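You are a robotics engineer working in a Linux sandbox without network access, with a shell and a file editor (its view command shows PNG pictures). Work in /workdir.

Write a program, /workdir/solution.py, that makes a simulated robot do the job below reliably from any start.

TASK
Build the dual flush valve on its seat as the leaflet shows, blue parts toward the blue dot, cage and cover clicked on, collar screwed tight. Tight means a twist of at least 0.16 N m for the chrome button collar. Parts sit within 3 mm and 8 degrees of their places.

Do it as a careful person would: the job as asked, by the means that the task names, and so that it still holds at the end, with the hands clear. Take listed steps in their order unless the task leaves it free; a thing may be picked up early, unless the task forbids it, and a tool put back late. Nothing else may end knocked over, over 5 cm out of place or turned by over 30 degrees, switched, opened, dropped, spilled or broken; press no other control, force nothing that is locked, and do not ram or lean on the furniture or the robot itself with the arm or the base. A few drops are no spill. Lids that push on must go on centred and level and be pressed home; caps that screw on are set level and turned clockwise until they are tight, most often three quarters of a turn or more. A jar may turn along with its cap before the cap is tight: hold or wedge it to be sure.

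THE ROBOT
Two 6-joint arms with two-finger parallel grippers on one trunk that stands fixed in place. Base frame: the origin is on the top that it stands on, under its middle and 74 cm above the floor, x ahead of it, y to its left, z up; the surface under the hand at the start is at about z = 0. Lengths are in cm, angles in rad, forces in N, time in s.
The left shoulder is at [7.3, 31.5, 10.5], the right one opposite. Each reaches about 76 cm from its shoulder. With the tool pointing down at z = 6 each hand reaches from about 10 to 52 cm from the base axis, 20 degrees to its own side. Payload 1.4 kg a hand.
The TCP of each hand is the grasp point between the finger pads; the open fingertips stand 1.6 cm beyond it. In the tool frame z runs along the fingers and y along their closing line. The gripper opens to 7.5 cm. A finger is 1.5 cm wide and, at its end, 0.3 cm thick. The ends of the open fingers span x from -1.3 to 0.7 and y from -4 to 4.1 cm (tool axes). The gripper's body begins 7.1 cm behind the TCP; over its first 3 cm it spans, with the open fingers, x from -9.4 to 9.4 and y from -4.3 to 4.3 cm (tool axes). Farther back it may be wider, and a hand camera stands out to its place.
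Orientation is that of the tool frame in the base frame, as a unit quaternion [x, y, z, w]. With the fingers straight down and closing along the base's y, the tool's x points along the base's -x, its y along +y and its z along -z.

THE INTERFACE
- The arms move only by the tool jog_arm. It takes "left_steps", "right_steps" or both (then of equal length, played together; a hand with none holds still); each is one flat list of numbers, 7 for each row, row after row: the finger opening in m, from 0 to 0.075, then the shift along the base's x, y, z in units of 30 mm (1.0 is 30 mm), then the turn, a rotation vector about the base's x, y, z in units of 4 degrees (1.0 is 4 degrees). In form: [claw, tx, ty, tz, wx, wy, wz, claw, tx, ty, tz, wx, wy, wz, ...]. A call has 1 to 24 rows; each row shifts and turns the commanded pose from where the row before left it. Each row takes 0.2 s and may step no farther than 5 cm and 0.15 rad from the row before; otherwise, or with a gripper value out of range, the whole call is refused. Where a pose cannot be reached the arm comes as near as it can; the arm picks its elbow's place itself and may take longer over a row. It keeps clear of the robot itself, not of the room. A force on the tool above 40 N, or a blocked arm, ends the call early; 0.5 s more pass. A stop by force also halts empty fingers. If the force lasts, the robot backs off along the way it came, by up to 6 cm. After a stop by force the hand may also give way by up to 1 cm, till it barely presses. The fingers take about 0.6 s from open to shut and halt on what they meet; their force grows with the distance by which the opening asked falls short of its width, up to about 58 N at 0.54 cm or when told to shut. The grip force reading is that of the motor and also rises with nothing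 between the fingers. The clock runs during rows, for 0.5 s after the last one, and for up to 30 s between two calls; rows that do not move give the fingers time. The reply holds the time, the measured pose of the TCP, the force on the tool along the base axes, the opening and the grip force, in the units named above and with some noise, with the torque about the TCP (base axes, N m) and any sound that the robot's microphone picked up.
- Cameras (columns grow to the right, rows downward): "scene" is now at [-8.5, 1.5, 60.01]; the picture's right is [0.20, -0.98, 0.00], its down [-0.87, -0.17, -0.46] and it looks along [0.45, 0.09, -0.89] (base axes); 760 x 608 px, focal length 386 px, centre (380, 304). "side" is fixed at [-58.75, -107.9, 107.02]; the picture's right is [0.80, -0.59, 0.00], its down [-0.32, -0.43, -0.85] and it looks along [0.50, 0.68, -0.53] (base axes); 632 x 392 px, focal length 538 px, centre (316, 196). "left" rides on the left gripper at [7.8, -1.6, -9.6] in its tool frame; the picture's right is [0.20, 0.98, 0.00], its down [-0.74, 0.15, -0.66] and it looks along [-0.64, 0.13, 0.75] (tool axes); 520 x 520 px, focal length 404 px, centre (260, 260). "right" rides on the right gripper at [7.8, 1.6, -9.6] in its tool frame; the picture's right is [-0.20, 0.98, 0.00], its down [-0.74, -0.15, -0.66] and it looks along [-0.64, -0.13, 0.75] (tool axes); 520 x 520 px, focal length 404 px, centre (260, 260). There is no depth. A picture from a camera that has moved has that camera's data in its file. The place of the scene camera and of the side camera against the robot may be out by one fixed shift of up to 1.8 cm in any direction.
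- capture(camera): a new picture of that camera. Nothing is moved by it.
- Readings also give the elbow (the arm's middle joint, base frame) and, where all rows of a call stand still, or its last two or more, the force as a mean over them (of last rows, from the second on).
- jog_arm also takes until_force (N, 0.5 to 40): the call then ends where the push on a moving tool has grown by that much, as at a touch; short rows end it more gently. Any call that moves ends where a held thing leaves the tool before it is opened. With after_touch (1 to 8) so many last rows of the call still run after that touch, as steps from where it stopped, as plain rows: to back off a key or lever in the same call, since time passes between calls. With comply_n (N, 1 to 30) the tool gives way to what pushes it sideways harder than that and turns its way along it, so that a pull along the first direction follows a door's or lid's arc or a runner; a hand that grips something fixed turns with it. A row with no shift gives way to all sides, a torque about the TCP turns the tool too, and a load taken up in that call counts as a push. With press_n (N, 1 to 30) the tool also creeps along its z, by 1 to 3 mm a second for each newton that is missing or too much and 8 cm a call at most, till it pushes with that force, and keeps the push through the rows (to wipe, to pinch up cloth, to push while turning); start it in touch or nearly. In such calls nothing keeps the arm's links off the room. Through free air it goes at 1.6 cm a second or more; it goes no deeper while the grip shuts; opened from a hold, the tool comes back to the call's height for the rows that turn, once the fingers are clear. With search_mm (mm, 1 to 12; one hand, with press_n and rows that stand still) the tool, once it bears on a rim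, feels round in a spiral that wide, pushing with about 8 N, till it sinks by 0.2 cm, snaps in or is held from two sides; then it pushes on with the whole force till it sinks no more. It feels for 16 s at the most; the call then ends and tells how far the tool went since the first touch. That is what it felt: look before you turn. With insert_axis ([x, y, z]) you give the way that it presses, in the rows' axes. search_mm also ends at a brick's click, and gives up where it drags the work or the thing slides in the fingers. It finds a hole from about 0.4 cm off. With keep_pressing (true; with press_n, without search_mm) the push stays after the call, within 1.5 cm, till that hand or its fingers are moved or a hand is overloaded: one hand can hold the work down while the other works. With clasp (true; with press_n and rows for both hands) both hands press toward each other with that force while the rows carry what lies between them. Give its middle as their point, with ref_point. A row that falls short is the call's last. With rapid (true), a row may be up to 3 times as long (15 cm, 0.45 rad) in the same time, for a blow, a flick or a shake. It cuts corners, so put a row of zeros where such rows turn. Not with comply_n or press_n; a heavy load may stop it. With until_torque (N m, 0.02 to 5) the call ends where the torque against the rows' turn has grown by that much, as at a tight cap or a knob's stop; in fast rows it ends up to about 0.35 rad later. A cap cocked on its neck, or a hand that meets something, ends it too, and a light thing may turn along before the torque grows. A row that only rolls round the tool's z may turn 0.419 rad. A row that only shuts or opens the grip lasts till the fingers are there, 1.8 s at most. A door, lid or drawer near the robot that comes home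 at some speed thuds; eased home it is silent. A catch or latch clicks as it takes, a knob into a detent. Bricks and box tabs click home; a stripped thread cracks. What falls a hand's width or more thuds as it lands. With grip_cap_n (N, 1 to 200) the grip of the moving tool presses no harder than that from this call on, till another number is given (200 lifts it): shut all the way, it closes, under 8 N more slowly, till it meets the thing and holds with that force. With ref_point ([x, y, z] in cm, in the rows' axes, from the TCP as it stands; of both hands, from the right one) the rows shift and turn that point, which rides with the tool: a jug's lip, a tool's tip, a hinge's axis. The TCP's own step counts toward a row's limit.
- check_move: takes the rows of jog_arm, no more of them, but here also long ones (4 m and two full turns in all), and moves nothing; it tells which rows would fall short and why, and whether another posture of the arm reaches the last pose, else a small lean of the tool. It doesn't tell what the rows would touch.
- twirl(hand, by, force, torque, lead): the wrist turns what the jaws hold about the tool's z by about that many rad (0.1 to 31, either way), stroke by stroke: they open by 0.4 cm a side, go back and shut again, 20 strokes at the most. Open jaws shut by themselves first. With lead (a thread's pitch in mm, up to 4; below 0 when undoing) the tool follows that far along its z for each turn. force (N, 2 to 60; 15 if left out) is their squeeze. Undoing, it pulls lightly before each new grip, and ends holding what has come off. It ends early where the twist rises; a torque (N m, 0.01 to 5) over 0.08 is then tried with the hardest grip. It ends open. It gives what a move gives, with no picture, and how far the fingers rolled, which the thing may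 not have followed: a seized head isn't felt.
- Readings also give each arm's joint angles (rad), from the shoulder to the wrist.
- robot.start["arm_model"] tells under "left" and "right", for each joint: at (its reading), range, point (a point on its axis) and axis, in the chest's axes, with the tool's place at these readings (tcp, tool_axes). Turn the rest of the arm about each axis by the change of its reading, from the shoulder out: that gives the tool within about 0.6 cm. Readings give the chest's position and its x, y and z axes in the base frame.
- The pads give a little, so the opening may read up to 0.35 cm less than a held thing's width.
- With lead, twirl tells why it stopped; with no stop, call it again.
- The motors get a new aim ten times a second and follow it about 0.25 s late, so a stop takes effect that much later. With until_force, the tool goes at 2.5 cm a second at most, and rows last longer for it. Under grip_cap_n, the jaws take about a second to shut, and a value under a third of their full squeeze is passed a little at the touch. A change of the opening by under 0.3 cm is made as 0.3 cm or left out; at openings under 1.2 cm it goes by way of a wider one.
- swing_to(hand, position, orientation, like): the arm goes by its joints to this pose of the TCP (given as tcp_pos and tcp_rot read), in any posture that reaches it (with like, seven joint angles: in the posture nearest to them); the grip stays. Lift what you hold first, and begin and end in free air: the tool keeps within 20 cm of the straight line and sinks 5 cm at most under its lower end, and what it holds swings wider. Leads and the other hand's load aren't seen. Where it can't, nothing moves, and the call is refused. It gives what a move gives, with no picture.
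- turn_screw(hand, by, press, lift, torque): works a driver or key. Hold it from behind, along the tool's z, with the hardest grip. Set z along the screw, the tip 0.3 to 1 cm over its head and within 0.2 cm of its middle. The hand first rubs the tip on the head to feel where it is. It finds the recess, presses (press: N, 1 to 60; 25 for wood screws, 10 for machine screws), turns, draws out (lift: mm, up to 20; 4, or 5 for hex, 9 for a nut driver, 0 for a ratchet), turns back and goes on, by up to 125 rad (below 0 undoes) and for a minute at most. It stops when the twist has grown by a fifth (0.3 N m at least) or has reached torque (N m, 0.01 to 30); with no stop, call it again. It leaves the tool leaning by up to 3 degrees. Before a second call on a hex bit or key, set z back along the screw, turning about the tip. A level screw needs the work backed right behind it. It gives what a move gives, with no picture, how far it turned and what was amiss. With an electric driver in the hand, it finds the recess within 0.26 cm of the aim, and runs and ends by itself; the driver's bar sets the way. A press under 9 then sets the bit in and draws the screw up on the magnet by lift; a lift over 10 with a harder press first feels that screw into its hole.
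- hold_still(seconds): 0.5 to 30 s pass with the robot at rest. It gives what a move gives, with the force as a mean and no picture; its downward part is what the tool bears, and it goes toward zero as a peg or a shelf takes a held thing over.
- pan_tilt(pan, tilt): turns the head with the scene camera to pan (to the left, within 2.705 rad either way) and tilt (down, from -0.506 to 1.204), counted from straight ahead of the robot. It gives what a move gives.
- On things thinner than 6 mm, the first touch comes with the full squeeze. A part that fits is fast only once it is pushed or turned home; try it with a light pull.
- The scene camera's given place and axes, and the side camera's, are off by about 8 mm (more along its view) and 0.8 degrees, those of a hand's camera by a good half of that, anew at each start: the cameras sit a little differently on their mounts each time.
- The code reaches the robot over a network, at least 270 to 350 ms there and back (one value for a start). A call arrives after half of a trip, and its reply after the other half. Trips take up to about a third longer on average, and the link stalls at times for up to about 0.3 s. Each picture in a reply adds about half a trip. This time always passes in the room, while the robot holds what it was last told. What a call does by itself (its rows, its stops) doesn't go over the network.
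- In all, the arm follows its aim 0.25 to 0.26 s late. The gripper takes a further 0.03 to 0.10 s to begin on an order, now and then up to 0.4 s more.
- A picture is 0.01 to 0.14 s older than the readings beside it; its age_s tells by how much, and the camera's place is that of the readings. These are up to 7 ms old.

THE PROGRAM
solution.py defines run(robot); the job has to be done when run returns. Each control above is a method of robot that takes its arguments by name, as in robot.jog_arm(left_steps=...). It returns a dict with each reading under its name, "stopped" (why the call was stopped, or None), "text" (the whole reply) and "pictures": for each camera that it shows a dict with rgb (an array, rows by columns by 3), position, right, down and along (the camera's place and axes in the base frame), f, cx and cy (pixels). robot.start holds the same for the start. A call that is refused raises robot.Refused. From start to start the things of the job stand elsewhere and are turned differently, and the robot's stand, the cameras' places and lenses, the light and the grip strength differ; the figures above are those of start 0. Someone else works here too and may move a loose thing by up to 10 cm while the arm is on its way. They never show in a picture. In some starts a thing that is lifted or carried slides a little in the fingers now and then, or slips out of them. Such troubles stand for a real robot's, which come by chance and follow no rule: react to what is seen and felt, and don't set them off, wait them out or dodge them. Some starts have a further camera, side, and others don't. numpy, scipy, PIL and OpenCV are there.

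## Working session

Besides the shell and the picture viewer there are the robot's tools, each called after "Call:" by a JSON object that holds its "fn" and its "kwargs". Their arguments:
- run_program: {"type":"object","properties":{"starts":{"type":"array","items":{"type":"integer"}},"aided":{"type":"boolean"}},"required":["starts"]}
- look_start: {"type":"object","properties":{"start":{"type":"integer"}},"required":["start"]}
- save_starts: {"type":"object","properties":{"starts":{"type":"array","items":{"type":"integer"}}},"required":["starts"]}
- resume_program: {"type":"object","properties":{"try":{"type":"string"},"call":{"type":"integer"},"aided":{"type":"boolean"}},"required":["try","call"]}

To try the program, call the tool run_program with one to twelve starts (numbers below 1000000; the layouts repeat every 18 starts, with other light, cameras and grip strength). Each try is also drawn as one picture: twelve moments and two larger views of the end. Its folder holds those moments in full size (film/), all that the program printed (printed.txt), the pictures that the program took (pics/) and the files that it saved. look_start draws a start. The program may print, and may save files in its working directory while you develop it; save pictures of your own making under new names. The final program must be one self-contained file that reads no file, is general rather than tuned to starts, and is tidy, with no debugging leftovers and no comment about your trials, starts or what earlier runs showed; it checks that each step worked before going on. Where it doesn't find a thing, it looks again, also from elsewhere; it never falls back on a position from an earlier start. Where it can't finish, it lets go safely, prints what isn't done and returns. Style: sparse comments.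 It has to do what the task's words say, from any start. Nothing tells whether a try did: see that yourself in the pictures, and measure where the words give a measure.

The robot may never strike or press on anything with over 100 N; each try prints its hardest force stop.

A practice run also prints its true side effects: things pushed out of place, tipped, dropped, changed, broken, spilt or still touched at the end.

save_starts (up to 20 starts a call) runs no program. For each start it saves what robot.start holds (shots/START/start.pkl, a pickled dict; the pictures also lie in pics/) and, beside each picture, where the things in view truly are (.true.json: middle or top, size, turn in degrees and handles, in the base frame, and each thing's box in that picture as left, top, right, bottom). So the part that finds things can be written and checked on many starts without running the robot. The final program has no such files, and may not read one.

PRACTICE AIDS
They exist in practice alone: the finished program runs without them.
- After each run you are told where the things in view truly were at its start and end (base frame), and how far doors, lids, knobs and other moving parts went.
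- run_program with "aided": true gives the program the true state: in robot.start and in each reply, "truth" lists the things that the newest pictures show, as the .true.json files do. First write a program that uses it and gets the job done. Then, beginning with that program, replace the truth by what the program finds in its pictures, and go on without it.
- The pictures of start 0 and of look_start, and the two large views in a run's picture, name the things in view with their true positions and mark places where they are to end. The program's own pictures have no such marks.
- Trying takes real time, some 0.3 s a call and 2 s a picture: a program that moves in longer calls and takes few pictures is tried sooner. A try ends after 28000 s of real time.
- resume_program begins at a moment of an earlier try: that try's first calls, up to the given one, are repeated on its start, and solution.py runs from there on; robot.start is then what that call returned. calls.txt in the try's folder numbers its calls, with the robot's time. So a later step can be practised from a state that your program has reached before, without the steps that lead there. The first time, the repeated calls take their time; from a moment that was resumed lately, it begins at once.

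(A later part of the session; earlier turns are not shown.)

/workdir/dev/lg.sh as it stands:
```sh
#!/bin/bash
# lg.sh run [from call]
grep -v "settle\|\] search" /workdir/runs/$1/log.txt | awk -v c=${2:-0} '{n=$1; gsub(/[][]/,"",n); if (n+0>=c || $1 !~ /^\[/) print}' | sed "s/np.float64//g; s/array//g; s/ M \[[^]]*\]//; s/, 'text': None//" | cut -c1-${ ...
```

```bash
cd /workdir && cat runs/081_start146/printed.txt | tail -30; dev/lg.sh 081_start146 0 160 | grep -v "pressed {'force': \(8\|14\|20\)}" | head -150
```

```text
Trying again: the blue button is not on the valve
Trying again: the blue button is not where it was seen
Trying again: the blue button is not where it was seen
AttributeError: 'Thing' object has no attribute 'fitted'
[461] placed collar own 0.54/263 base 0.55/94
[461]   result collar [-0.1 -0.2 0.3mm 1.4 0.2 0.0deg]
[466]   held again {} [-0.0 -1.7 0.8mm -0.2 0.5 -0.3deg] F [0.27 0.16 2.08] w 5.42
[470]    REPLY None ['heard: snap']
[470]   pressed {'force': 26} [-2.9 -3.9 -8.1mm -1.5 1.1 0.1deg] F [ 0.13  2.54 22.49] w 5.42
[479]   shove {'k': 0.6} [2.2 -0.9 -0.1mm -0.0 -0.3 -0.4deg] F [-2.63  1.32  1.39] w 5.56
[480]   shove {'k': 0.8} [2.5 -0.8 -0.1mm 0.2 -0.2 -0.4deg] F [-4.25  1.22 -0.35] w 5.56
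[481]   shove {'k': 1.0} [2.9 -0.7 -0.1mm 0.1 -0.3 -0.4deg] F [-5.06  1.45  0.47] w 5.56
[482]   shove {'k': 1.2} [3.2 -0.6 0.0mm 0.3 -0.4 -0.2deg] F [-6.96  1.    0.67] w 5.56
[483]   shove {'k': 1.5} [3.3 -0.4 0.0mm 0.3 -0.5 -0.4deg] F [-8.4   1.38  0.63] w 5.56
[484]   shove {'k': 1.8} [3.7 -0.3 0.1mm 0.3 -0.5 -0.4deg] F [-10.58  -0.1   -1.  ] w 5.56
[485]   shove {'k': 2.2} [4.3 -0.2 0.1mm 0.3 -0.6 -0.4deg] F [-11.62   0.5   -0.39] w 5.56
[486]    REPLY None ['heard: pop']
[489] {'valve cage': ([42.3, -1.1, 4.5], 104), 'grey valve cover': ([46.9, -0.1, 3.4], 104)}
[491] VIEW [0.08, 0.08, 0.08, 0.09] [-1.3 -1.8 -0.2mm 0.2 -0.3 0.1deg]
[494]   held again {} [0.2 -1.5 -1.7mm -0.3 0.6 -0.0deg] F [ 0.44  0.26 -0.23] w 0.0
[498]   pressed {'force': 26} [-49.2 -53.0 -63.9mm -15.9 15.0 -0.6deg] F [-0.68 -0.6   0.76] w 0.0
[499]   pressed {'force': 32} [-61.5 -67.2 -74.8mm -20.0 18.7 -0.8deg] F [-0.33  0.27  0.58] w 0.0
[500]   pressed {'force': 37} [-72.9 -78.4 -79.2mm -23.0 21.6 -0.8deg] F [-0.21  0.08  0.8 ] w 0.0
[505] VIEW [0.07, 0.07, 0.07, 0.1] [0.8 0.0 0.1mm 0.0 0.2 0.1deg]
[508]   held again {} [0.5 -0.8 -2.2mm -0.2 -0.1 -0.2deg] F [0.01 0.09 0.58] w 0.0
[512]   pressed {'force': 26} [-44.8 -46.4 -61.7mm -13.9 13.7 -0.5deg] F [0.44 0.1  0.61] w 0.0
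[513]   pressed {'force': 32} [-57.4 -58.4 -72.1mm -17.0 16.9 -0.5deg] F [0.25 0.26 0.95] w 0.0
[514]   pressed {'force': 37} [-66.3 -68.5 -79.5mm -19.8 19.7 -0.8deg] F [0.2  0.34 0.49] w 0.0
[515]   pressed {'force': 42} [-76.9 -79.2 -85.5mm -22.6 22.5 -0.7deg] F [-0.59 -0.25  0.48] w 0.0
[520] VIEW [0.08, 0.08, 0.08, 0.09] [-0.8 -1.6 0.6mm 0.0 0.3 -0.0deg]
[523]   held again {} [0.1 2.2 -0.9mm -0.2 -0.1 0.2deg] F [0.9  0.68 0.31] w 0.0
[527]   pressed {'force': 26} [-51.4 -54.1 -63.0mm -16.5 15.5 -0.7deg] F [0.22 0.17 1.06] w 0.0
[528]   pressed {'force': 32} [-66.3 -69.0 -75.4mm -20.7 19.5 -0.7deg] F [-0.83 -0.78  0.4 ] w 0.0
[529]   pressed {'force': 37} [-76.5 -78.6 -82.0mm -23.4 22.1 -0.9deg] F [-0.02 -0.28  0.11] w 0.0
[534] VIEW [0.07, 0.07, 0.07, 0.1] [0.7 1.4 -2.3mm 0.2 -0.1 -0.1deg]
[537]   held again {} [-2.4 -2.8 0.2mm -0.4 0.6 0.2deg] F [0.25 0.43 0.72] w 0.0
[541]   pressed {'force': 26} [-42.1 -43.0 -58.7mm -13.5 13.1 -0.4deg] F [ 0.07 -0.06  0.47] w 0.0
[542]   pressed {'force': 32} [-54.6 -56.1 -71.2mm -17.1 16.8 -0.4deg] F [-0.09 -0.05  0.45] w 0.0
[543]   pressed {'force': 37} [-63.9 -64.1 -77.7mm -19.3 19.1 -0.5deg] F [ 0.14 -0.37  0.3 ] w 0.0
[544]   pressed {'force': 42} [-72.3 -73.8 -82.8mm -22.0 21.4 -0.6deg] F [-0.17 -0.05  1.  ] w 0.0
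[548] 1 {'valve cage': ([42.3, -1.1, 4.5], 104), 'grey valve cover': ([46.9, -0.1, 3.4], 104)}
[548] ===== blue button 95s
[548] plan blue button right cost 1.0+1.5 tilt 30 tcp z 3.20 at [25.71 11.35  0.  ]  []
[550] inspect blue button score 0.76 edges 0.89 93 moved [-3.3 0.4 1.4mm -0.3 -0.2 0.0deg] z 0.14
[553]   reach {'crept': ([-0., -0., -0.])} [2.1 -1.8 0.8mm 0.0 -0.1 -0.2deg] F [-1.3 -1.   0.9] w 4.18
[554]   gripped {}  F [-0.32 -0.61  0.29] w 1.88
[560] VIEW [0.11, 0.14, 0.11, 0.14] [-1.5 0.2 -0.0mm -0.3 -0.2 0.0deg]
[560] VIEW [0.31, 0.09, 0.31, 0.09] [0.3 2.5 0.4mm 0.0 0.3 -0.2deg]
[560] held blue button own 0.39/53 0.69/20 base 0.03/93 0.04/57 grip [1.0 -0.0 -1.3mm 0.8 1.2 0.4deg] local [1.5 0.5 -1.5mm -0.1 -0.2 -0.2deg]
[560]   hover blue button [-0.1 2.6 21.2mm 0.6 0.4 -2.1deg]
[566] VIEW [0.08, 0.08, 0.08, 0.09] [0.9 -0.0 1.7mm 0.3 0.7 -0.0deg]
[566] VIEW [0.32, 0.09, 0.32, 0.12] [0.3 2.8 -0.2mm 0.0 0.3 -0.2deg]
[566] held blue button own 0.37/64 0.62/24 base 0.03/133 0.05/56 grip [0.5 -0.3 -1.6mm 1.2 -1.0 -1.3deg] local [-1.3 -0.6 0.4mm -0.1 -0.8 -0.2deg]
[566]   hover blue button [1.8 1.1 0.6mm -1.3 -1.8 1.3deg]
[575] VIEW [0.07, 0.11, 0.07, 0.1] [-0.1 0.2 0.7mm 0.1 0.4 -0.1deg]
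[575] VIEW [0.32, 0.09, 0.32, 0.09] [0.6 2.9 0.2mm 0.0 0.4 -0.2deg]
[575] held blue button own 0.44/68 0.60/24 base 0.04/146 0.05/57 grip [0.2 -0.0 0.1mm -0.0 0.9 0.4deg] local [0.3 -0.7 0.6mm -0.0 -0.3 -0.1deg]
[575]   hover blue button [-2.3 0.4 0.8mm -0.3 1.7 -0.6deg]
[580] VIEW [0.08, 0.09, 0.08, 0.09] [0.7 -0.8 0.7mm 0.6 0.5 -0.0deg]
[580] VIEW [0.32, 0.09, 0.32, 0.12] [0.1 2.7 0.1mm 0.1 0.4 -0.2deg]
[580] held blue button own 0.41/68 0.63/25 base 0.03/136 0.05/57 grip [0.3 -0.2 -0.5mm 0.5 0.1 -0.2deg] local [-0.2 0.1 0.5mm -0.5 -0.5 -0.0deg]
[580]   hover blue button [0.6 -0.0 -1.0mm 0.7 0.5 -0.1deg]
[581]   sink {'rows': 7, 'gone': 2.14} [-0.6 -0.4 -21.4mm 0.0 0.0 0.0deg] F [2.19 3.18 1.98] w 1.88
[581]   sunk {'height': -0.34, 'release': 0.0, 'askew': 0.0}  F [2.19 3.18 1.98] w 1.88
[583]    REPLY None ['heard: thud']
[586] VIEW [0.09, 0.1, 0.09, 0.16] [0.7 -0.3 0.5mm 0.3 0.0 -0.2deg]
[586] VIEW [0.31, 0.09, 0.31, 0.13] [-0.8 2.0 -0.0mm 0.2 0.2 -0.1deg]
[586] placed blue button own 0.16/76 0.27/27 base 0.04/87 0.04/57
[586] TROUBLE the blue button is not on the valve
[600] VIEW [0.29, 0.08, 0.29, 0.29] [-1.5 0.4 0.6mm -0.3 -0.2 -0.2deg]
[600] VIEW [0.33, 0.12, 0.33, 0.33] [-0.6 0.8 -1.3mm -0.1 -0.1 0.1deg]
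[600] stray blue button [('0.33', [33.9, -4.3, 18.1], 109), ('0.33', [34.1, -4.3, 18.6], 110), ('0.32', [33.7, -4.1, 17.9], 111)]
[620] inspect blue button score 0.62 edges 0.49 14 moved [-36.6 -174.3 -19.9mm 138.0 -84.7 23.4deg] z 0.05
[620] plan blue button right cost 1.0+2.2 tilt -180 tcp z 1.10 at [ 44.3  -14.27   0.05] RESCUE []
[622] inspect blue button score 0.00 edges 0.00 68 moved [3.4 -0.4 0.6mm 11.5 3.7 -0.2deg] z 0.11
[622] TROUBLE the blue button is not where it was seen
[661] inspect blue button score 0.49 edges 0.33 74 moved [-73.6 -41.9 -8.0mm -95.8 145.8 -6.3deg] z 1.24
[661] plan blue button left cost 2.0+3.8 tilt 110 tcp z -0.09 at [40.24 -1.82  1.24] RESCUE []
[663] inspect blue button score 0.42 edges 0.23 78 moved [10.8 -44.5 15.8mm 60.0 -107.2 -121.8deg] z 2.83
[665] inspect blue button score 0.50 edges 0.43 39 moved [52.3 36.4 -2.7mm -4.7 -5.8 -80.7deg] z 2.56
[665] plan blue button left cost 1.0+2.0 tilt -160 tcp z -0.19 at [46.55 -2.63  2.56] RESCUE []
[667] inspect blue button score 0.39 edges 0.36 60 moved [-70.0 -25.7 -11.6mm -104.9 -51.8 114.8deg] z 1.40
[671] inspect blue button score 0.45 edges 0.41 45 moved [47.3 -10.3 5.5mm 116.0 48.5 -117.3deg] z 1.95
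[671] plan blue button right cost 1.0+2.0 tilt -160 tcp z -0.19 at [44.27 -6.22  1.95] RESCUE []
[673] inspect blue button score 0.45 edges 0.35 30 moved [4.7 140.2 -19.8mm 108.2 34.1 118.6deg] z -0.03
[678] inspect blue button score 0.46 edges 0.38 20 moved [-14.5 -214.4 -0.2mm -8.8 32.1 -164.2deg] z -0.05
[678] plan blue button right cost 2.0+2.2 tilt -180 tcp z 1.10 at [ 43.29 -13.64  -0.05] RESCUE []
[681] inspect blue button score 0.01 edges 0.01 97 moved [1.9 6.0 9.4mm 22.3 8.6 0.6deg] z 0.89
[681] TROUBLE the blue button is not where it was seen
[683] Traceback (most recent call last):
  File "solution.py", line 2900, in run
    real_run(Spy(robot))
  File "solution.py", line 2694, in run
    job.persist(lambda: job.advance(part), f"the {part.name}")
  File "solution.py", line 2631, in persist
    if step():
  File "solution.py", line 2694, in <lambda>
    job.persist(lambda: job.advance(part), f"the {part.name}")
  File "solution.py", line 2945, in advance
    done = real_advance(self, last)
  File "solution.py", line 2659, in advance
    sought = [part] if part.searches % 3 else [thing for thing in self.loose if not thing.fitted]
AttributeError: 'Thing' object has no attribute 'fitted'
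[683] end 329s
```

```bash
cd /workdir && cat src/h_world.py && grep -n "fitted" src/c_parts.py src/f_find.py src/i_look.py src/j_plan.py src/d_fit.py
```

```text
# ---------------------------------------------------------------- keeping clear

POST = np.vstack([beads((0, 0, -1), (0, 0, 3), 5.5, 2), beads((0, 0, 7), (-14, 0, 45), 3.0, 10),
                  beads((-14, 0, 50), (-9, 0, 59), 7.0, 2)])
POSTURES = np.array([(0.0, 1.2, 1.4), (-0.25, 1.5, 1.2), (-0.9, 2.1, 1.0)])


def base_balls(side):
    return np.vstack([beads((6, -30 * side, 1), (6, -30 * side, 9), 4.6, 3),
                      beads((6, -37 * side, -3), (6, -23 * side, -3), 4.6, 6)])


def guard_balls(side):
    """The room around an arm's foot that the robot keeps its hands out of."""
    return np.vstack([beads((6, -30 * side, 1), (6, -30 * side, 10.3), 6.9, 4),
                      beads((6, -37.7 * side, 3), (6, -22.3 * side, 3), 4.7, 7)])


def ball_gaps(balls, others):
    """The least distance from each set of balls (... x n x 4) to the others."""
    a, b = balls[..., :3], others[:, :3]
    d = np.sqrt(np.maximum((a * a).sum(-1)[..., None] + (b * b).sum(-1) - 2 * a @ b.T, 0))
    return (d - balls[..., 3:] - others[:, 3]).min((-1, -2))


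def robot_balls(arm, q, width=None):
    """Balls that fill the arm, the gripper's body and, more roughly, the fingers."""
    width = arm.width if width is None else width
    fingers = [beads((x, s * (width / 2 + 0.5), z), (-1, s * (width / 2 + 0.8), -4), 1.1, 4)
               for s in (-1, 1) for x, z in ((0, 0.8), (-5, -4))]
    hand = carry_balls(forward(arm.side, q), np.vstack([palm_balls(arm.side, width)] + fingers))
    return np.concatenate([arm_balls(arm.side, q), hand], -2)


class World:
    """The arms and the things on the table, and the room between them."""

    def __init__(self, robot, things):
        self.robot, self.things = Listener(robot), things
        self.arms = [Arm(self.robot, name) for name in SIDE]

    def other(self, arm):
        return self.arms[arm is self.arms[0]]

    def standing(self, *but):
        held = [arm.held for arm in self.arms]
        return [t for t in self.things if t.T is not None and t not in but and t not in held]

    def gaps(self, balls, but=()):
        """The least distance from each set of balls to the table and to the things on it."""
        flat = balls.reshape(-1, 4)
        d = flat[:, 2] - flat[:, 3]
        for thing in self.standing(*but):
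            reach = thing.shape.radius + thing.doubt + 2.5 + flat[:, 3]
            k = np.flatnonzero(((flat[:, :3] - thing.middle()) ** 2).sum(1) < reach ** 2)
            if len(k):
                local = move(inv(thing.T), flat[k, :3])
                d[k] = np.minimum(d[k], thing.shape.distance(local) - flat[k, 3] - thing.doubt)
        return d.reshape(balls.shape[:-1]).min(-1)

    def room(self, arm, q, width, but=(), other=False):
        """How much room the arm has at joint angles q (n x 6); its bulky parts count as larger than they are."""
        bulk = robot_balls(arm, q, width)
        fingers = carry_balls(forward(arm.side, q), finger_balls(width))
        room = self.gaps(np.concatenate([bulk[:, 2:-16] + [0, 0, 0, 0.4], fingers], 1), but)
        room = np.minimum(room, ball_gaps(bulk, np.vstack([POST, guard_balls(-arm.side)])) - 1.0)
        room = np.minimum(room, ball_gaps(bulk[:, 14:], guard_balls(arm.side)))
        upper = bulk[:, None, :7, :3] - bulk[:, 19:, None, :3]
        room = np.minimum(room, (np.linalg.norm(upper, axis=-1) - bulk[:, 19:, None, 3]).min((1, 2)) - 5.0)
        if other:
            other = self.other(arm)
            room = np.minimum(room, ball_gaps(bulk, robot_balls(other, other.q)) - 3.0)
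        return room

    def back_off(self, arm, least=0.0):
        """Raises the empty hand till its fingers have room, however they open or shut."""
        heights = least + np.arange(0, 9, 0.4)
        fingers = np.vstack([finger_balls(width) for width in np.linspace(0, 7.5, 9)])
        height = heights[np.minimum(self.gaps(carry_balls(shift(z=heights) @ arm.aimed, fingers)), 1.2).argmax()]
        if height > 0:
            arm.rise(height)

    def route(self, arm, goal, detours=150, high=9.0):
        """Corners of a way in joint angles to goal that keeps clear, and high between its ends, or None."""
        start, load = arm.target, None
        width = arm.width if arm.held else arm.opening
        if arm.held:
            points = arm.held.shape.points
            points = move(arm.grip, points[::len(points) // 50 + 1])
            load = np.c_[points, np.full(len(points), 0.2)]

        def survey(q):
            T = forward(arm.side, q)
            room = np.minimum(self.room(arm, q, width, other=True), 30 * margin(q))
            if load is not None:
                balls = carry_balls(T, load)
                room = np.minimum(room, np.minimum(self.gaps(balls), ball_gaps(balls, POST)))
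            return T[:, :3, 3], room

        ends, end_room = survey(np.array([start, goal]))
        known = {}

        def clear(a, b):
            key = a.tobytes() + b.tobytes()
            if key not in known:
                at, room = survey(np.linspace(a, b, int(np.abs(b - a).max() / 0.05) + 3))
                away = at[:, None] - ends
                need = np.minimum((end_room - 0.15 + 0.2 * np.linalg.norm(away, axis=2)).min(1), 1.5)
                floor = (ends[:, 2] - 1 + 0.4 * np.maximum(np.linalg.norm(away[..., :2], axis=2) - 4, 0)).min(1)
                known[key] = (room >= need).all() and (at[:, 2] >= np.minimum(floor, high + 1.6)).all()
            return known[key]

        def lifted(q):
            return [q] + [q + share * np.r_[0, posture - q[1:4], 0, 0]
                          for posture in POSTURES for share in (0.3, 0.6, 1)]

        def length(way):
            return sum(np.abs(b - a).max() + 0.3 * norm(b - a) + 0.3 for a, b in zip(way, way[1:]))

        ways = [[start] + [q for q in (a, b) if q is not start and q is not goal] + [goal]
                for a in lifted(start) for b in lifted(goal)]
        random = np.random.default_rng(0)
        for _ in range(detours):
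            middle = start + random.random() * (goal - start) + random.normal(0, 0.35, 6) - [0, 0.3, 0.1, 0.1, 0, 0]
            if margin(middle) > 0.1:
                ways += [[start, middle, goal], [start, lifted(start)[1], middle, lifted(goal)[1], goal]]
        for way in sorted(ways, key=length):
            if all(clear(a, b) for a, b in zip(way, way[1:])):
                return way[1:]
        return self.route(arm, goal, detours, 0.0) if high and detours else None

    def go(self, arm, goal, meet=False):
        """Takes the arm to the joint angles goal; the other one makes way if need be, unless they are to meet."""
        alone, together = (self.room(arm, goal[None], arm.opening, other=other)[0] for other in (False, True))
        way = self.route(arm, goal, 0) if together > min(1.5, alone) - 1e-6 else None
        if way is None:
            if not meet:
                self.park(self.other(arm))
            way = self.route(arm, goal)
        if way is None:
            raise Trouble(f"no clear way for the {arm.name} arm")
        arm.swing(way)

    def park(self, arm, heading=100):
        goal = np.r_[-heading * DEG, POSTURES[0], PI / 2, 0]
        if np.abs(goal - arm.target).max() > 0.05:
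            way = self.route(arm, goal)
            if way is None:
                raise Trouble(f"no clear way to park the {arm.name} arm")
            arm.swing(way)
src/c_parts.py:153:        self.fitted, self.searches, self.failed, self.last_seen = False, 0, [], None
src/c_parts.py:172:        self.T, self.last_seen, self.fitted = None, near, False
src/c_parts.py:183:        return bool(self.twin and self.twin.fitted)
src/c_parts.py:205:        """Counts it as fitted."""
src/c_parts.py:206:        self.T, self.doubt, self.fitted = self.home() if self.twin else self.spun_like(self.T, self.home()), 0.0, True
src/f_find.py:177:    """How well the pictures' edges and colours bear out a fitted body."""
src/f_find.py:295:    def fitted(view, start, rough):
src/f_find.py:307:    starts = [fitted(views[k % len(views)], given @ shift(z=depth), True)[1] for k, depth in enumerate(2 * depths)]
src/f_find.py:308:    fits = max(([fitted(view, start, False) for view in views] for start in distinct(starts)),
src/i_look.py:24:        return [self.seat] + [part for part in self.parts if part.fitted and not part.twin and part not in but]
src/i_look.py:114:        others = [part for part in self.standing(*sought) if part in self.parts and not part.fitted]
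src/i_look.py:236:        if part.twin and not part.twin.fitted and score < 0.6:
src/i_look.py:280:        """New pictures, with the cameras' poses fitted to what is built of the valve."""
```

```bash
cd /workdir && cat src/i_look.py
```

```text
# ---------------------------------------------------------------- looking

IN_HAND, ON_TABLE = spread((0.4, 0.15, 0.4), (1.5, 6, 1.5)), spread((0.6, 0.6, 0.4), 4)
SLIPS = [pose(ry(swivel * DEG), (x, 0, z + 1)) @ shift(z=-1)
         for z in (0, 0.8, 1.6, 2.4) for x in (0, 0.7, -0.7) for swivel in (0, 15, -15)]
LEANS = [pose(rot(np.array([x, y, 0]) * DEG)) for x, y in ((0, 0), (18, 0), (-18, 0), (0, 14), (0, -14))]


class Lookout(World):
    """Finds things with the head's camera and measures them with the hands' cameras."""

    def __init__(self, robot):
        self.leaflet = Thing("leaflet", leaflet_shape(), WHITE, 1)
        self.seat = Thing("seat", seat_shape(), WOOD, 1)
        self.stand = Thing("rod stand", stand_shape(), WOOD, 2)
        self.parts = valve_parts(self.seat)
        self.rods = [part for part in self.parts if part.name.endswith("rod")]
        self.loose = [self.stand, Thing("nest", nest_shape(), WOOD, 4)] + self.parts
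        super().__init__(robot, [self.leaflet, self.seat] + self.loose)
        self.first_view = View(robot.start["pictures"]["scene"])
        self.head_error, self.sights = None, []

    def built(self, *but):
        return [self.seat] + [part for part in self.parts if part.fitted and not part.twin and part not in but]

    def head_view(self, pan):
        self.robot.pan_tilt(pan=float(pan), tilt=1.03)
        view = View(self.robot.capture(camera="scene")["pictures"]["scene"], bias=self.first_view.bias)
        view.balls = np.vstack([POST[:-5]] + [np.vstack([robot_balls(a, a.q), base_balls(a.side)]) for a in self.arms])
        view.balls[:, 3] += 0.8
        if self.head_error is not None:
            given, bodies = view.T, self.standing()
            tie = Tie(view, spread(1.2, 0.8))
            for reach in (18, 50):
                view.T = nudge(given, self.head_error)
                turn_view(view, self.seat, bodies, reach)
                share, amount = fit([(view, self.seat)], bodies, [view], [tie], (4, 3, 2))[0].support()
                if share > 0.4 and amount > 30:
                    self.head_error = gap(given, view.T)
                    break
            view.T = nudge(given, self.head_error)
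        return view

    def hand_view(self, arm):
        view, other = arm.picture(), self.other(arm)
        view.balls = np.vstack([robot_balls(other, other.q)[:-16], POST, base_balls(-1), base_balls(1)])
        view.screens.append((other.fingers().shape, inv(view.T) @ other.T))
        return view

    def viewpoints(self, arm, point, distances, tilts, above=80):
        """Joint angles and camera poses that show point above the fingers, with room to spare."""
        radial = np.arctan2(point[1] + 30 * arm.side, point[0] - 6)
        d, heading, tilt = combinations(distances, np.arange(-105, 106, 15) * DEG, np.array(tilts) * DEG)
        T = tool_pose((0, 0, 0), radial + heading, tilt)
        in_tool = move(arm.mount, np.outer(d, unit([0, -above, 404])))
        T[:, :3, 3] = point - (T[:, :3, :3] @ in_tool[..., None])[..., 0]
        q = inverse(arm.side, T)
        k = np.flatnonzero((margin(q) > 0.15) & (T[:, 2, 3] > 10.5))
        k = k[self.room(arm, q[k], 7.5) > 1.5] if len(k) else k
        return q[k], T[k] @ arm.mount

    def close_view(self, spot):
        """A hand's picture of a spot on the table, or None if neither hand gets there."""
        for arm in self.arms[::1 if spot[1] > 0 else -1]:
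            q, _ = self.viewpoints(arm, spot, (26, 32), (-20, -10, 0, 10, 20))
            for goal in q[np.argsort(np.abs(q[:, 4:] - (PI / 2, 0)).sum(1))[:2]]:
                with suppress(Trouble):
                    self.go(arm, goal)
                    return self.hand_view(arm)
        return None

    def views_around(self, near):
        """Ever more thorough looks over the table: from the head with the arms out of the way, and from the hands."""
        ahead = np.arctan2(near[1], near[0] + 14)
        behind_arms = sorted([(13, 49, 0), (13, -49, 0)], key=lambda p: norm(p - near))
        anywhere = sorted([(x, y, 0) for x in (10, 27, 44) for y in range(-60, 61, 20)], key=lambda p: norm(p - near))
        for heading, pans, spots in ((100, (ahead, ahead + 0.6, ahead - 0.6), [near * [1, 1, 0]] + behind_arms),
                                     (140, (0.6, -0.6), []), (20, (0.9, -0.9), anywhere)):
            for arm in self.arms:
                self.park(arm, heading)
            for pan in pans:
                yield self.head_view(pan)
            yield from filter(None, (self.close_view(np.array(spot, float)) for spot in spots))

    def candidates(self, view, thing, bodies, near=None):
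        found = find(view, thing, bodies, near)
        if thing in self.rods and self.stand.T is not None:
            found = [(score, T) for score, T in found if T[2, 2] < 0.5 or not self.at_stand(T)]
            for T in self.stand.T @ shift([-2.1, 2.1], 0, 0.6):
                give = spread((0.1, 0.1, 0.03), (2, 2, 1))
                found.append(track(view, thing.shape, T, bodies, give, 3) if view.arm else streak(view, thing, T))
        return sorted(found, key=lambda m: -m[0])

    def at_stand(self, T):
        return self.stand.T is not None and (np.abs(move(inv(self.stand.T), T[:3, 3])[:2]) < (4.2, 2.2)).all()

    def search(self, things, near, looks=40, sure=0.55, patience=6):
        """Looks for things whose places are not known; a poor match will do only after patience many looks."""
        found, scores = [], {}
        for count, view in enumerate(self.views_around(near), 1):
            for thing in things:
                if scores.get(thing, 0) < sure:
                    bodies = [t for t in self.standing(thing) if scores.get(t, 1) > (sure if t is thing.twin else 0.42)]
                    found += [(score, thing, T) for score, T in self.candidates(view, thing, bodies)
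                              if score > 0.25 and self.may_lie(thing, move(T, thing.shape.middle), things)]
                    scores = self.assign(things, found)
            worst = min(scores.get(thing, 0) for thing in things)
            note("search", low={t.name: round(float(scores.get(t, 0)), 2) for t in things if scores.get(t, 0) < sure})
            if worst > (sure if count < 3 else 0.42 if count < patience else 0.3) or count >= looks:
                break

    def may_lie(self, thing, spot, sought):
        """Whether spot is on this table, is not taken by an arm's foot or another part, and wasn't tried in vain."""
        others = [part for part in self.standing(*sought) if part in self.parts and not part.fitted]
        return (sum(norm(spot - p) < max(2, 0.7 * thing.shape.radius) for p in thing.not_at) < 2
                and (thing is self.seat or abs(spot[1] - self.seat.T[1, 3]) < 64)
                and (abs(spot[0] - 6) > 4.5 or abs(abs(spot[1]) - 30) > 11)
                and all(norm(spot - part.middle()) > 0.5 * (part.shape.radius + thing.shape.radius) for part in others))

    def assign(self, things, found):
        """Gives each thing its best place that no better match has taken."""
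        scores = {}
        for thing in things:
            thing.T = None
        for score, thing, T in sorted(found, key=lambda m: -m[0]):
            middle = move(T, thing.shape.middle)
            rivals = [t for t in scores if not (self.stand in (t, thing) and {t, thing} & set(self.rods))]
            taken = any(norm(middle - t.middle()) <= 0.5 * (t.shape.radius + thing.shape.radius) for t in rivals)
            if thing.T is None and not taken:
                thing.T, thing.doubt, scores[thing] = T, 0.5, score
        return scores

    def survey(self):
        self.leaflet.T, self.leaflet.doubt = find_leaflet(self.first_view, self.leaflet, [])[1], 1.5
        ahead = self.leaflet.T[:3, 3] - [28, 0, 0]
        self.search([self.seat], ahead, sure=0.45)
        if self.seat.T is None:
            raise Trouble("the seat was not found")
        self.calibrate()
        self.seat.doubt, self.head_error = 0.0, np.zeros(6)
        for arm in self.arms:
            self.park(arm)
        score, T = find_leaflet(self.head_view(np.arctan2(ahead[1], 70)), self.leaflet, [self.seat])
        if score > 0.6:
            self.leaflet.T, self.leaflet.doubt = T, 0.7
        self.search(self.loose, self.seat.T[:3, 3], looks=10)
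        self.robot.pan_tilt(pan=float(np.arctan2(self.seat.T[1, 3], self.seat.T[0, 3] + 14)), tilt=1.03)
        return True

    def calibrate(self):
        """Finds the hand cameras' mounts, the joints' zero errors and the seat's place, from pictures of the seat."""
        shots, mounts = [], {}
        for arm in self.arms:
            arm.jaws(7.5)
            q, _ = self.viewpoints(arm, self.seat.T[:3, 3] + UP, (23, 28, 34), (-10, 0, 10, 20, 30))
            chosen = [q[np.abs(q - np.median(q, 0)).sum(1).argmin()]]
            for _ in range(4):
                apart = np.linalg.norm((q[:, None] - chosen) * [2, 1.5, 1.5, 1, 1.5, 0.7], axis=2).min(1)
                chosen.append(q[apart.argmax()])
            views = []
            for goal in sorted(chosen, key=lambda c: c[0]):
                self.go(arm, goal)
                views.append(self.hand_view(arm))
            mounts[arm] = mount_from_fingers(views, arm.fingers().shape, arm.given_mount)
            shots += views
            self.park(arm)

        def model(x):
            for arm, own in zip(self.arms, x[3:].reshape(2, -1) * doubts):
                arm.zero_error, arm.mount = own[:6] + 1.7 * (1 - GEARING), pose(rot(own[6:9])) @ mounts[arm]
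                foot = shift(6, -30 * arm.side)
                arm.footing = foot @ pose(rot([*own[9:11], 0]), own[11:]) @ inv(foot)
            self.seat.T = pose(rz(x[2]), (x[0], x[1], 0))
            for view in shots:
                view.T = view.arm.true_pose(view.joints) @ view.arm.mount

        def misfit(x):
            model(x)
            misses = [gap(self.seat.T, view.T @ seen) / spread(0.08, 0.2) for view, seen in sightings]
            return np.concatenate(misses + [x[3:]])

        doubts = np.r_[0.025, 0.02, 0.025, 0.04, 0.03, 0.06, 0.007, 0.007, 0.007, 0.015, 0.015, 0.4, 0.4, 0.3]
        x = np.r_[self.seat.T[:2, 3], yaw_of(self.seat.T), 0 * doubts, 0 * doubts]
        for rough in (True, False):
            model(x)
            sightings = []
            for view in shots:
                view.screens[0] = (view.screens[0][0], inv(view.arm.mount))
                guesses = [self.seat.T] + [T for _, T in find(view, self.seat, [], self.seat.T[:3, 3])[:rough]]
                best = 0.4, None
                for T in guesses:
                    body = Body(self.seat.shape, T)
                    shift_body(view, body, [body], 40 if rough else 12)
                    reaches = (14, 10, 6, 4, 2.5) if rough else (6, 4, 2.5)
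                    edges = fit([(view, body)], [body], [body], [Tie(body, spread(2, 4))], reaches)
                    best = max(best, (edges[0].support()[0], body.T), key=lambda b: b[0])
                if best[1] is not None:
                    sightings.append((view, inv(view.T) @ best[1]))
            if any(sum(view.arm is arm for view, _ in sightings) < 2 for arm in self.arms):
                raise Trouble("the hands' cameras did not make out the seat")
            x = least_squares(misfit, x, loss="soft_l1", f_scale=2.0, x_scale=np.r_[1, 1, 0.02, np.ones(len(x) - 3)]).x
        model(x)
        for arm in self.arms:
            arm.target = arm.q
            misses = [norm(gap(self.seat.T, view.T @ seen)[:3]) for view, seen in sightings if view.arm is arm]
            if np.median(misses) > 0.3:
                raise Trouble(f"the {arm.name} hand's pictures of the seat do not agree")
        note("calibrated", doubts=doubts, x=x, misfit=misfit(x), shots=shots, sightings=sightings)

    def inspect(self, view, part):
        """Measures a loose part in a hand's picture; it loses its place if it is not to be seen."""
        near = part.middle()
        if self.at_stand(part.T):
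            others = self.standing(self.stand)
            score, T = track(view, self.stand.shape, self.stand.T, others, spread((1, 1, 0.4), (1, 1, 4)), 30)
            if score < 0.4:
                score, T = max([(score, T)] + find(view, self.stand, others, near), key=lambda m: m[0])
            if score > 0.3:
                T = self.stand.spun_like(T, self.stand.T)
                for thing in self.standing(self.stand):
                    if self.at_stand(thing.T):
                        thing.T, thing.doubt = T @ inv(self.stand.T) @ thing.T, 0.1
                self.stand.T, self.stand.doubt = T, 0.05
        bodies = self.standing(part)
        found = self.candidates(view, part, bodies, near)

        def same_way(T):
            return part.spun_like(T, part.T)[:3, 2] @ part.T[:3, 2] > -0.5

        if not found or found[0][0] < 0.55 or not same_way(found[0][1]):
            rolls = (0, -12, 12, -24, 24) if part.turns and abs(part.T[2, 2]) < 0.5 else (0,)
            for T in [part.T] + [T for score, T in found[:1] if score > 0.15 and len(rolls) > 1]:
                found += [track(view, part.shape, T @ pose(rz(roll * DEG)), bodies, ON_TABLE, 25) for roll in rolls]
        score, T = max(found, key=lambda m: m[0] * (1 + 0.1 * same_way(m[1])))
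        note("inspect", part=part, score=score, T=T, view=view, bodies=bodies)
        if part.twin and not part.twin.fitted and score < 0.6:
            for rival, place in find(view, part.twin, self.standing(part, part.twin), near)[:1]:
                if rival > score + 0.1 and norm(move(place, part.shape.middle) - move(T, part.shape.middle)) < 2.5:
                    part.twin.T, part.twin.doubt, score = place, 0.1, 0.0
        expected = part.misses_by(T, part.spun_like(part.T, T)) < 0.8
        if score < (0.16 if part in self.rods and self.at_stand(T) else 0.21 if expected else 0.33):
            part.miss()
            raise Trouble(f"the {part.name} is not where it was seen")
        part.T, part.doubt = part.spun_like(T, part.T), 0.1

    def watch(self, worker, point, sweep, unlike=()):
        """Brings the other arm's camera to look at point from the side, clear of the worker's joint angles sweep."""
        arm, taken = self.other(worker), robot_balls(worker, sweep).reshape(-1, 4)
        own = unit(point - (worker.T @ worker.mount)[:3, 3])
        for tilts, above in (((5, 15, 25, 35), 50), ((15, 25, 35, 45, 55), 140), ((-5, 45, 55), 50)):
            q, cameras = self.viewpoints(arm, point, (22, 25, 28, 32, 37), tilts, above)
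            sights = unit(point - cameras[:, :3, 3])
            cost = (3 * (sights @ own) ** 2 + 4 * (sights[:, 2] + 0.45) ** 2 + 0.3 * np.abs(q - arm.target).max(1)
                    + np.linalg.norm(point - cameras[:, :3, 3], axis=1) / 12)
            cost += sum(1.5 * np.exp(10 * (sights @ sight - 1)) for sight in unlike)
            for k in np.argsort(cost)[:120]:
                line = beads(cameras[k, :3, 3], point - 3 * sights[k], 1.0, 12)
                in_sight = ball_gaps(line, robot_balls(worker, worker.q)[:-16]) > 0.5
                suits = in_sight and ball_gaps(robot_balls(arm, q[k], 7.5), taken) > 4.5
                way = self.route(arm, q[k]) if suits else None
                if way is not None:
                    arm.swing(way)
                    return [arm]
        if ball_gaps(robot_balls(arm, arm.q), taken) < 4.5:
            self.park(arm)
        return []

    def surround(self, point):
        """Brings both hands' cameras to look at point, from other sides than before; gives the arms that got there."""
        for arm in self.arms:
            self.park(arm)
            arm.jaws(7.5)
        arms = [arm for worker in self.arms for arm in self.watch(worker, point, worker.q[None], self.sights[-6:])]
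        if not arms:
            raise Trouble("no hand gets a view of the valve")
        self.sights += [unit(point - (arm.T @ arm.mount)[:3, 3]) for arm in arms]
        return arms

    def valve_views(self, arms, part):
        """New pictures, with the cameras' poses fitted to what is built of the valve."""
        views = [self.hand_view(arm) for arm in arms]
        built, bodies = self.built(part), self.standing(part) + [part] * (part.T is not None)
        ties = [Tie(view, spread(0.3, 0.4)) for view in views]
        for view, tie in zip(views, ties):
            given, found = view.T, []
            for landmark in [None, part.base, self.seat, built[-1]]:
                view.T = given
                if landmark:
                    believed, seen = outline_shift(view, landmark, bodies, 35)
                    view.T = pose(p=(believed - seen) * norm(landmark.middle() - given[:3, 3])) @ given
                edges = fit([(view, thing) for thing in built], bodies, [view], [tie], (8, 4))
                found.append((support_of(edges), view.T))
                if found[-1][0] > 0.4:
                    break
            view.T = max(found, key=lambda m: m[0] + 0.08 * (m is found[0]))[1]
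            note("valve view", scores=[round(m[0], 2) for m in found], moved=gap(given, view.T))
        return views, ties, built, bodies

    def fit_held(self, arm, views, slips=SLIPS):
        """Finds how the arm holds its part, which may have slid or swivelled in the fingers."""
        part, tool, found = arm.held, views[0].T @ inv(arm.mount), []
        middle, bodies = shift(*part.shape.middle), self.standing()
        for slip in slips:
            grip = slip @ arm.grip
            edges = lock_on(views, part.shape, tool @ grip, bodies, IN_HAND, 16, inv(grip))
            score, T = score_of(edges, bodies), edges[0].body.T
            slid = gap(arm.grip @ middle, inv(tool) @ T @ middle)
            surprise = min(norm(slid / spread(0.6, 10)), 2) * (1 if len(views) > 1 else 1.3)
            surprise += 5 * max(-slid[2] - 0.45, 0)
            found.append((score - (0.03 + 0.06 * score) * surprise, sum(np.prod(e.support()) for e in edges), T))
            if found[0][0] > min(0.95 * arm.match, 0.62):
                break
        # Poses that hide most of the part score well too easily, so the amount of edge borne out counts for more.
        score, _, part.T = max(found, key=lambda m: m[0] * m[1] ** 2)
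        note("slips", part=part, first=found[0][0], best=score, moved=gap(arm.grip, inv(tool) @ part.T))
        if max(m[0] for m in found) < 0.17:
            raise Trouble(f"the {part.name} is not to be seen in the fingers")
        arm.grip, arm.match = inv(tool) @ part.T, score

    def sight_held(self, arm, watchers, slips=SLIPS):
        """Measures the held part against the valve; gives the shift from the valve's frame to the arm's own."""
        part = arm.held
        part.T = arm.T @ arm.grip
        views, ties, built, bodies = self.valve_views([arm] + watchers, part)
        self.fit_held(arm, views, slips)
        ties.append(Tie(part, IN_HAND, base=views[0], handle=inv(arm.grip)))
        fit([(view, thing) for view in views for thing in built + [part]], bodies, views + [part], ties, (5, 3, 2))
        tool = views[0].T @ inv(arm.mount)
        note("held", part=part, edges=DEV["edges"], views=views, moved=gap(arm.grip, inv(tool) @ part.T), local=gap(tool, arm.T))
        arm.grip = inv(tool) @ part.T
        return arm.T @ inv(tool)

    def sight_placed(self, arms, part):
        """Measures a part that was let go on the valve; gives how well it shows there, and the frames' shift."""
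        views, ties, built, bodies = self.valve_views(arms, part)
        home, found = part.spun_like(part.home(), part.T), []
        stuck = [home @ shift(z=height) @ lean for height in np.arange(0, part.entry + 0.7, 0.6) for lean in LEANS]
        for T in [part.T] + stuck:
            part.T, reaches = T, (12, 8, 5, 3) if found else (8, 5, 3)
            edges = fit([(view, part) for view in views], bodies, [part], [Tie(part, spread(0.3, 6))], reaches)
            found.append((support_of(edges), part.T))
            if found[0][0] > 0.45:
                break
        part.T = max(found, key=lambda m: m[0] + 0.04 * (m is found[0]))[1]
        ties.append(Tie(part, spread(0.3, 3)))
        pairs = [(view, thing) for view in views for thing in built + [part]]
        edges = fit(pairs, bodies, views + [part], ties, (4, 3, 2))
        note("placed", part=part, edges=edges, views=views, found=found)
        return support_of([e for e in edges if e.body is part]), arms[0].T @ arms[0].mount @ inv(views[0].T)

    def sight_stray(self, arms, part):
        """Looks for a part anywhere on or beside the valve; gives its likeliest pose, after its score."""
        starts = [part.home() @ shift(z=height) for height in np.arange(0, part.clear + 0.7, 0.8)]
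        starts += [part.T] * (part.T is not None)
        views, _, _, _ = self.valve_views(arms, part)
        bodies, found = self.standing(part), []
        for T in starts + stray_poses(views, part, bodies, self.seat.T[:3, 3]):
            body = Body(part.shape, T)
            tie = Tie(body, spread(0.7, 12), handle=shift(*part.shape.middle))
            edges = fit([(view, body) for view in views], bodies + [body], [body], [tie], (14, 9, 5, 3, 2))
            in_sight = sum(colour_support(view, body, bodies)[1] for view in views)
            borne = self.gaps(np.c_[move(body.T, part.shape.points), np.full(len(part.shape.points), 0.5)], [part]) < 0
            if borne and self.may_lie(part, body.middle(), [part]):
                found.append((score_of(edges, bodies) * min(in_sight / 0.4, 1), body.T))
        note("stray", part=part, found=found, views=views, bodies=bodies)
        return max(found, key=lambda m: m[0], default=(0.0, None))
```

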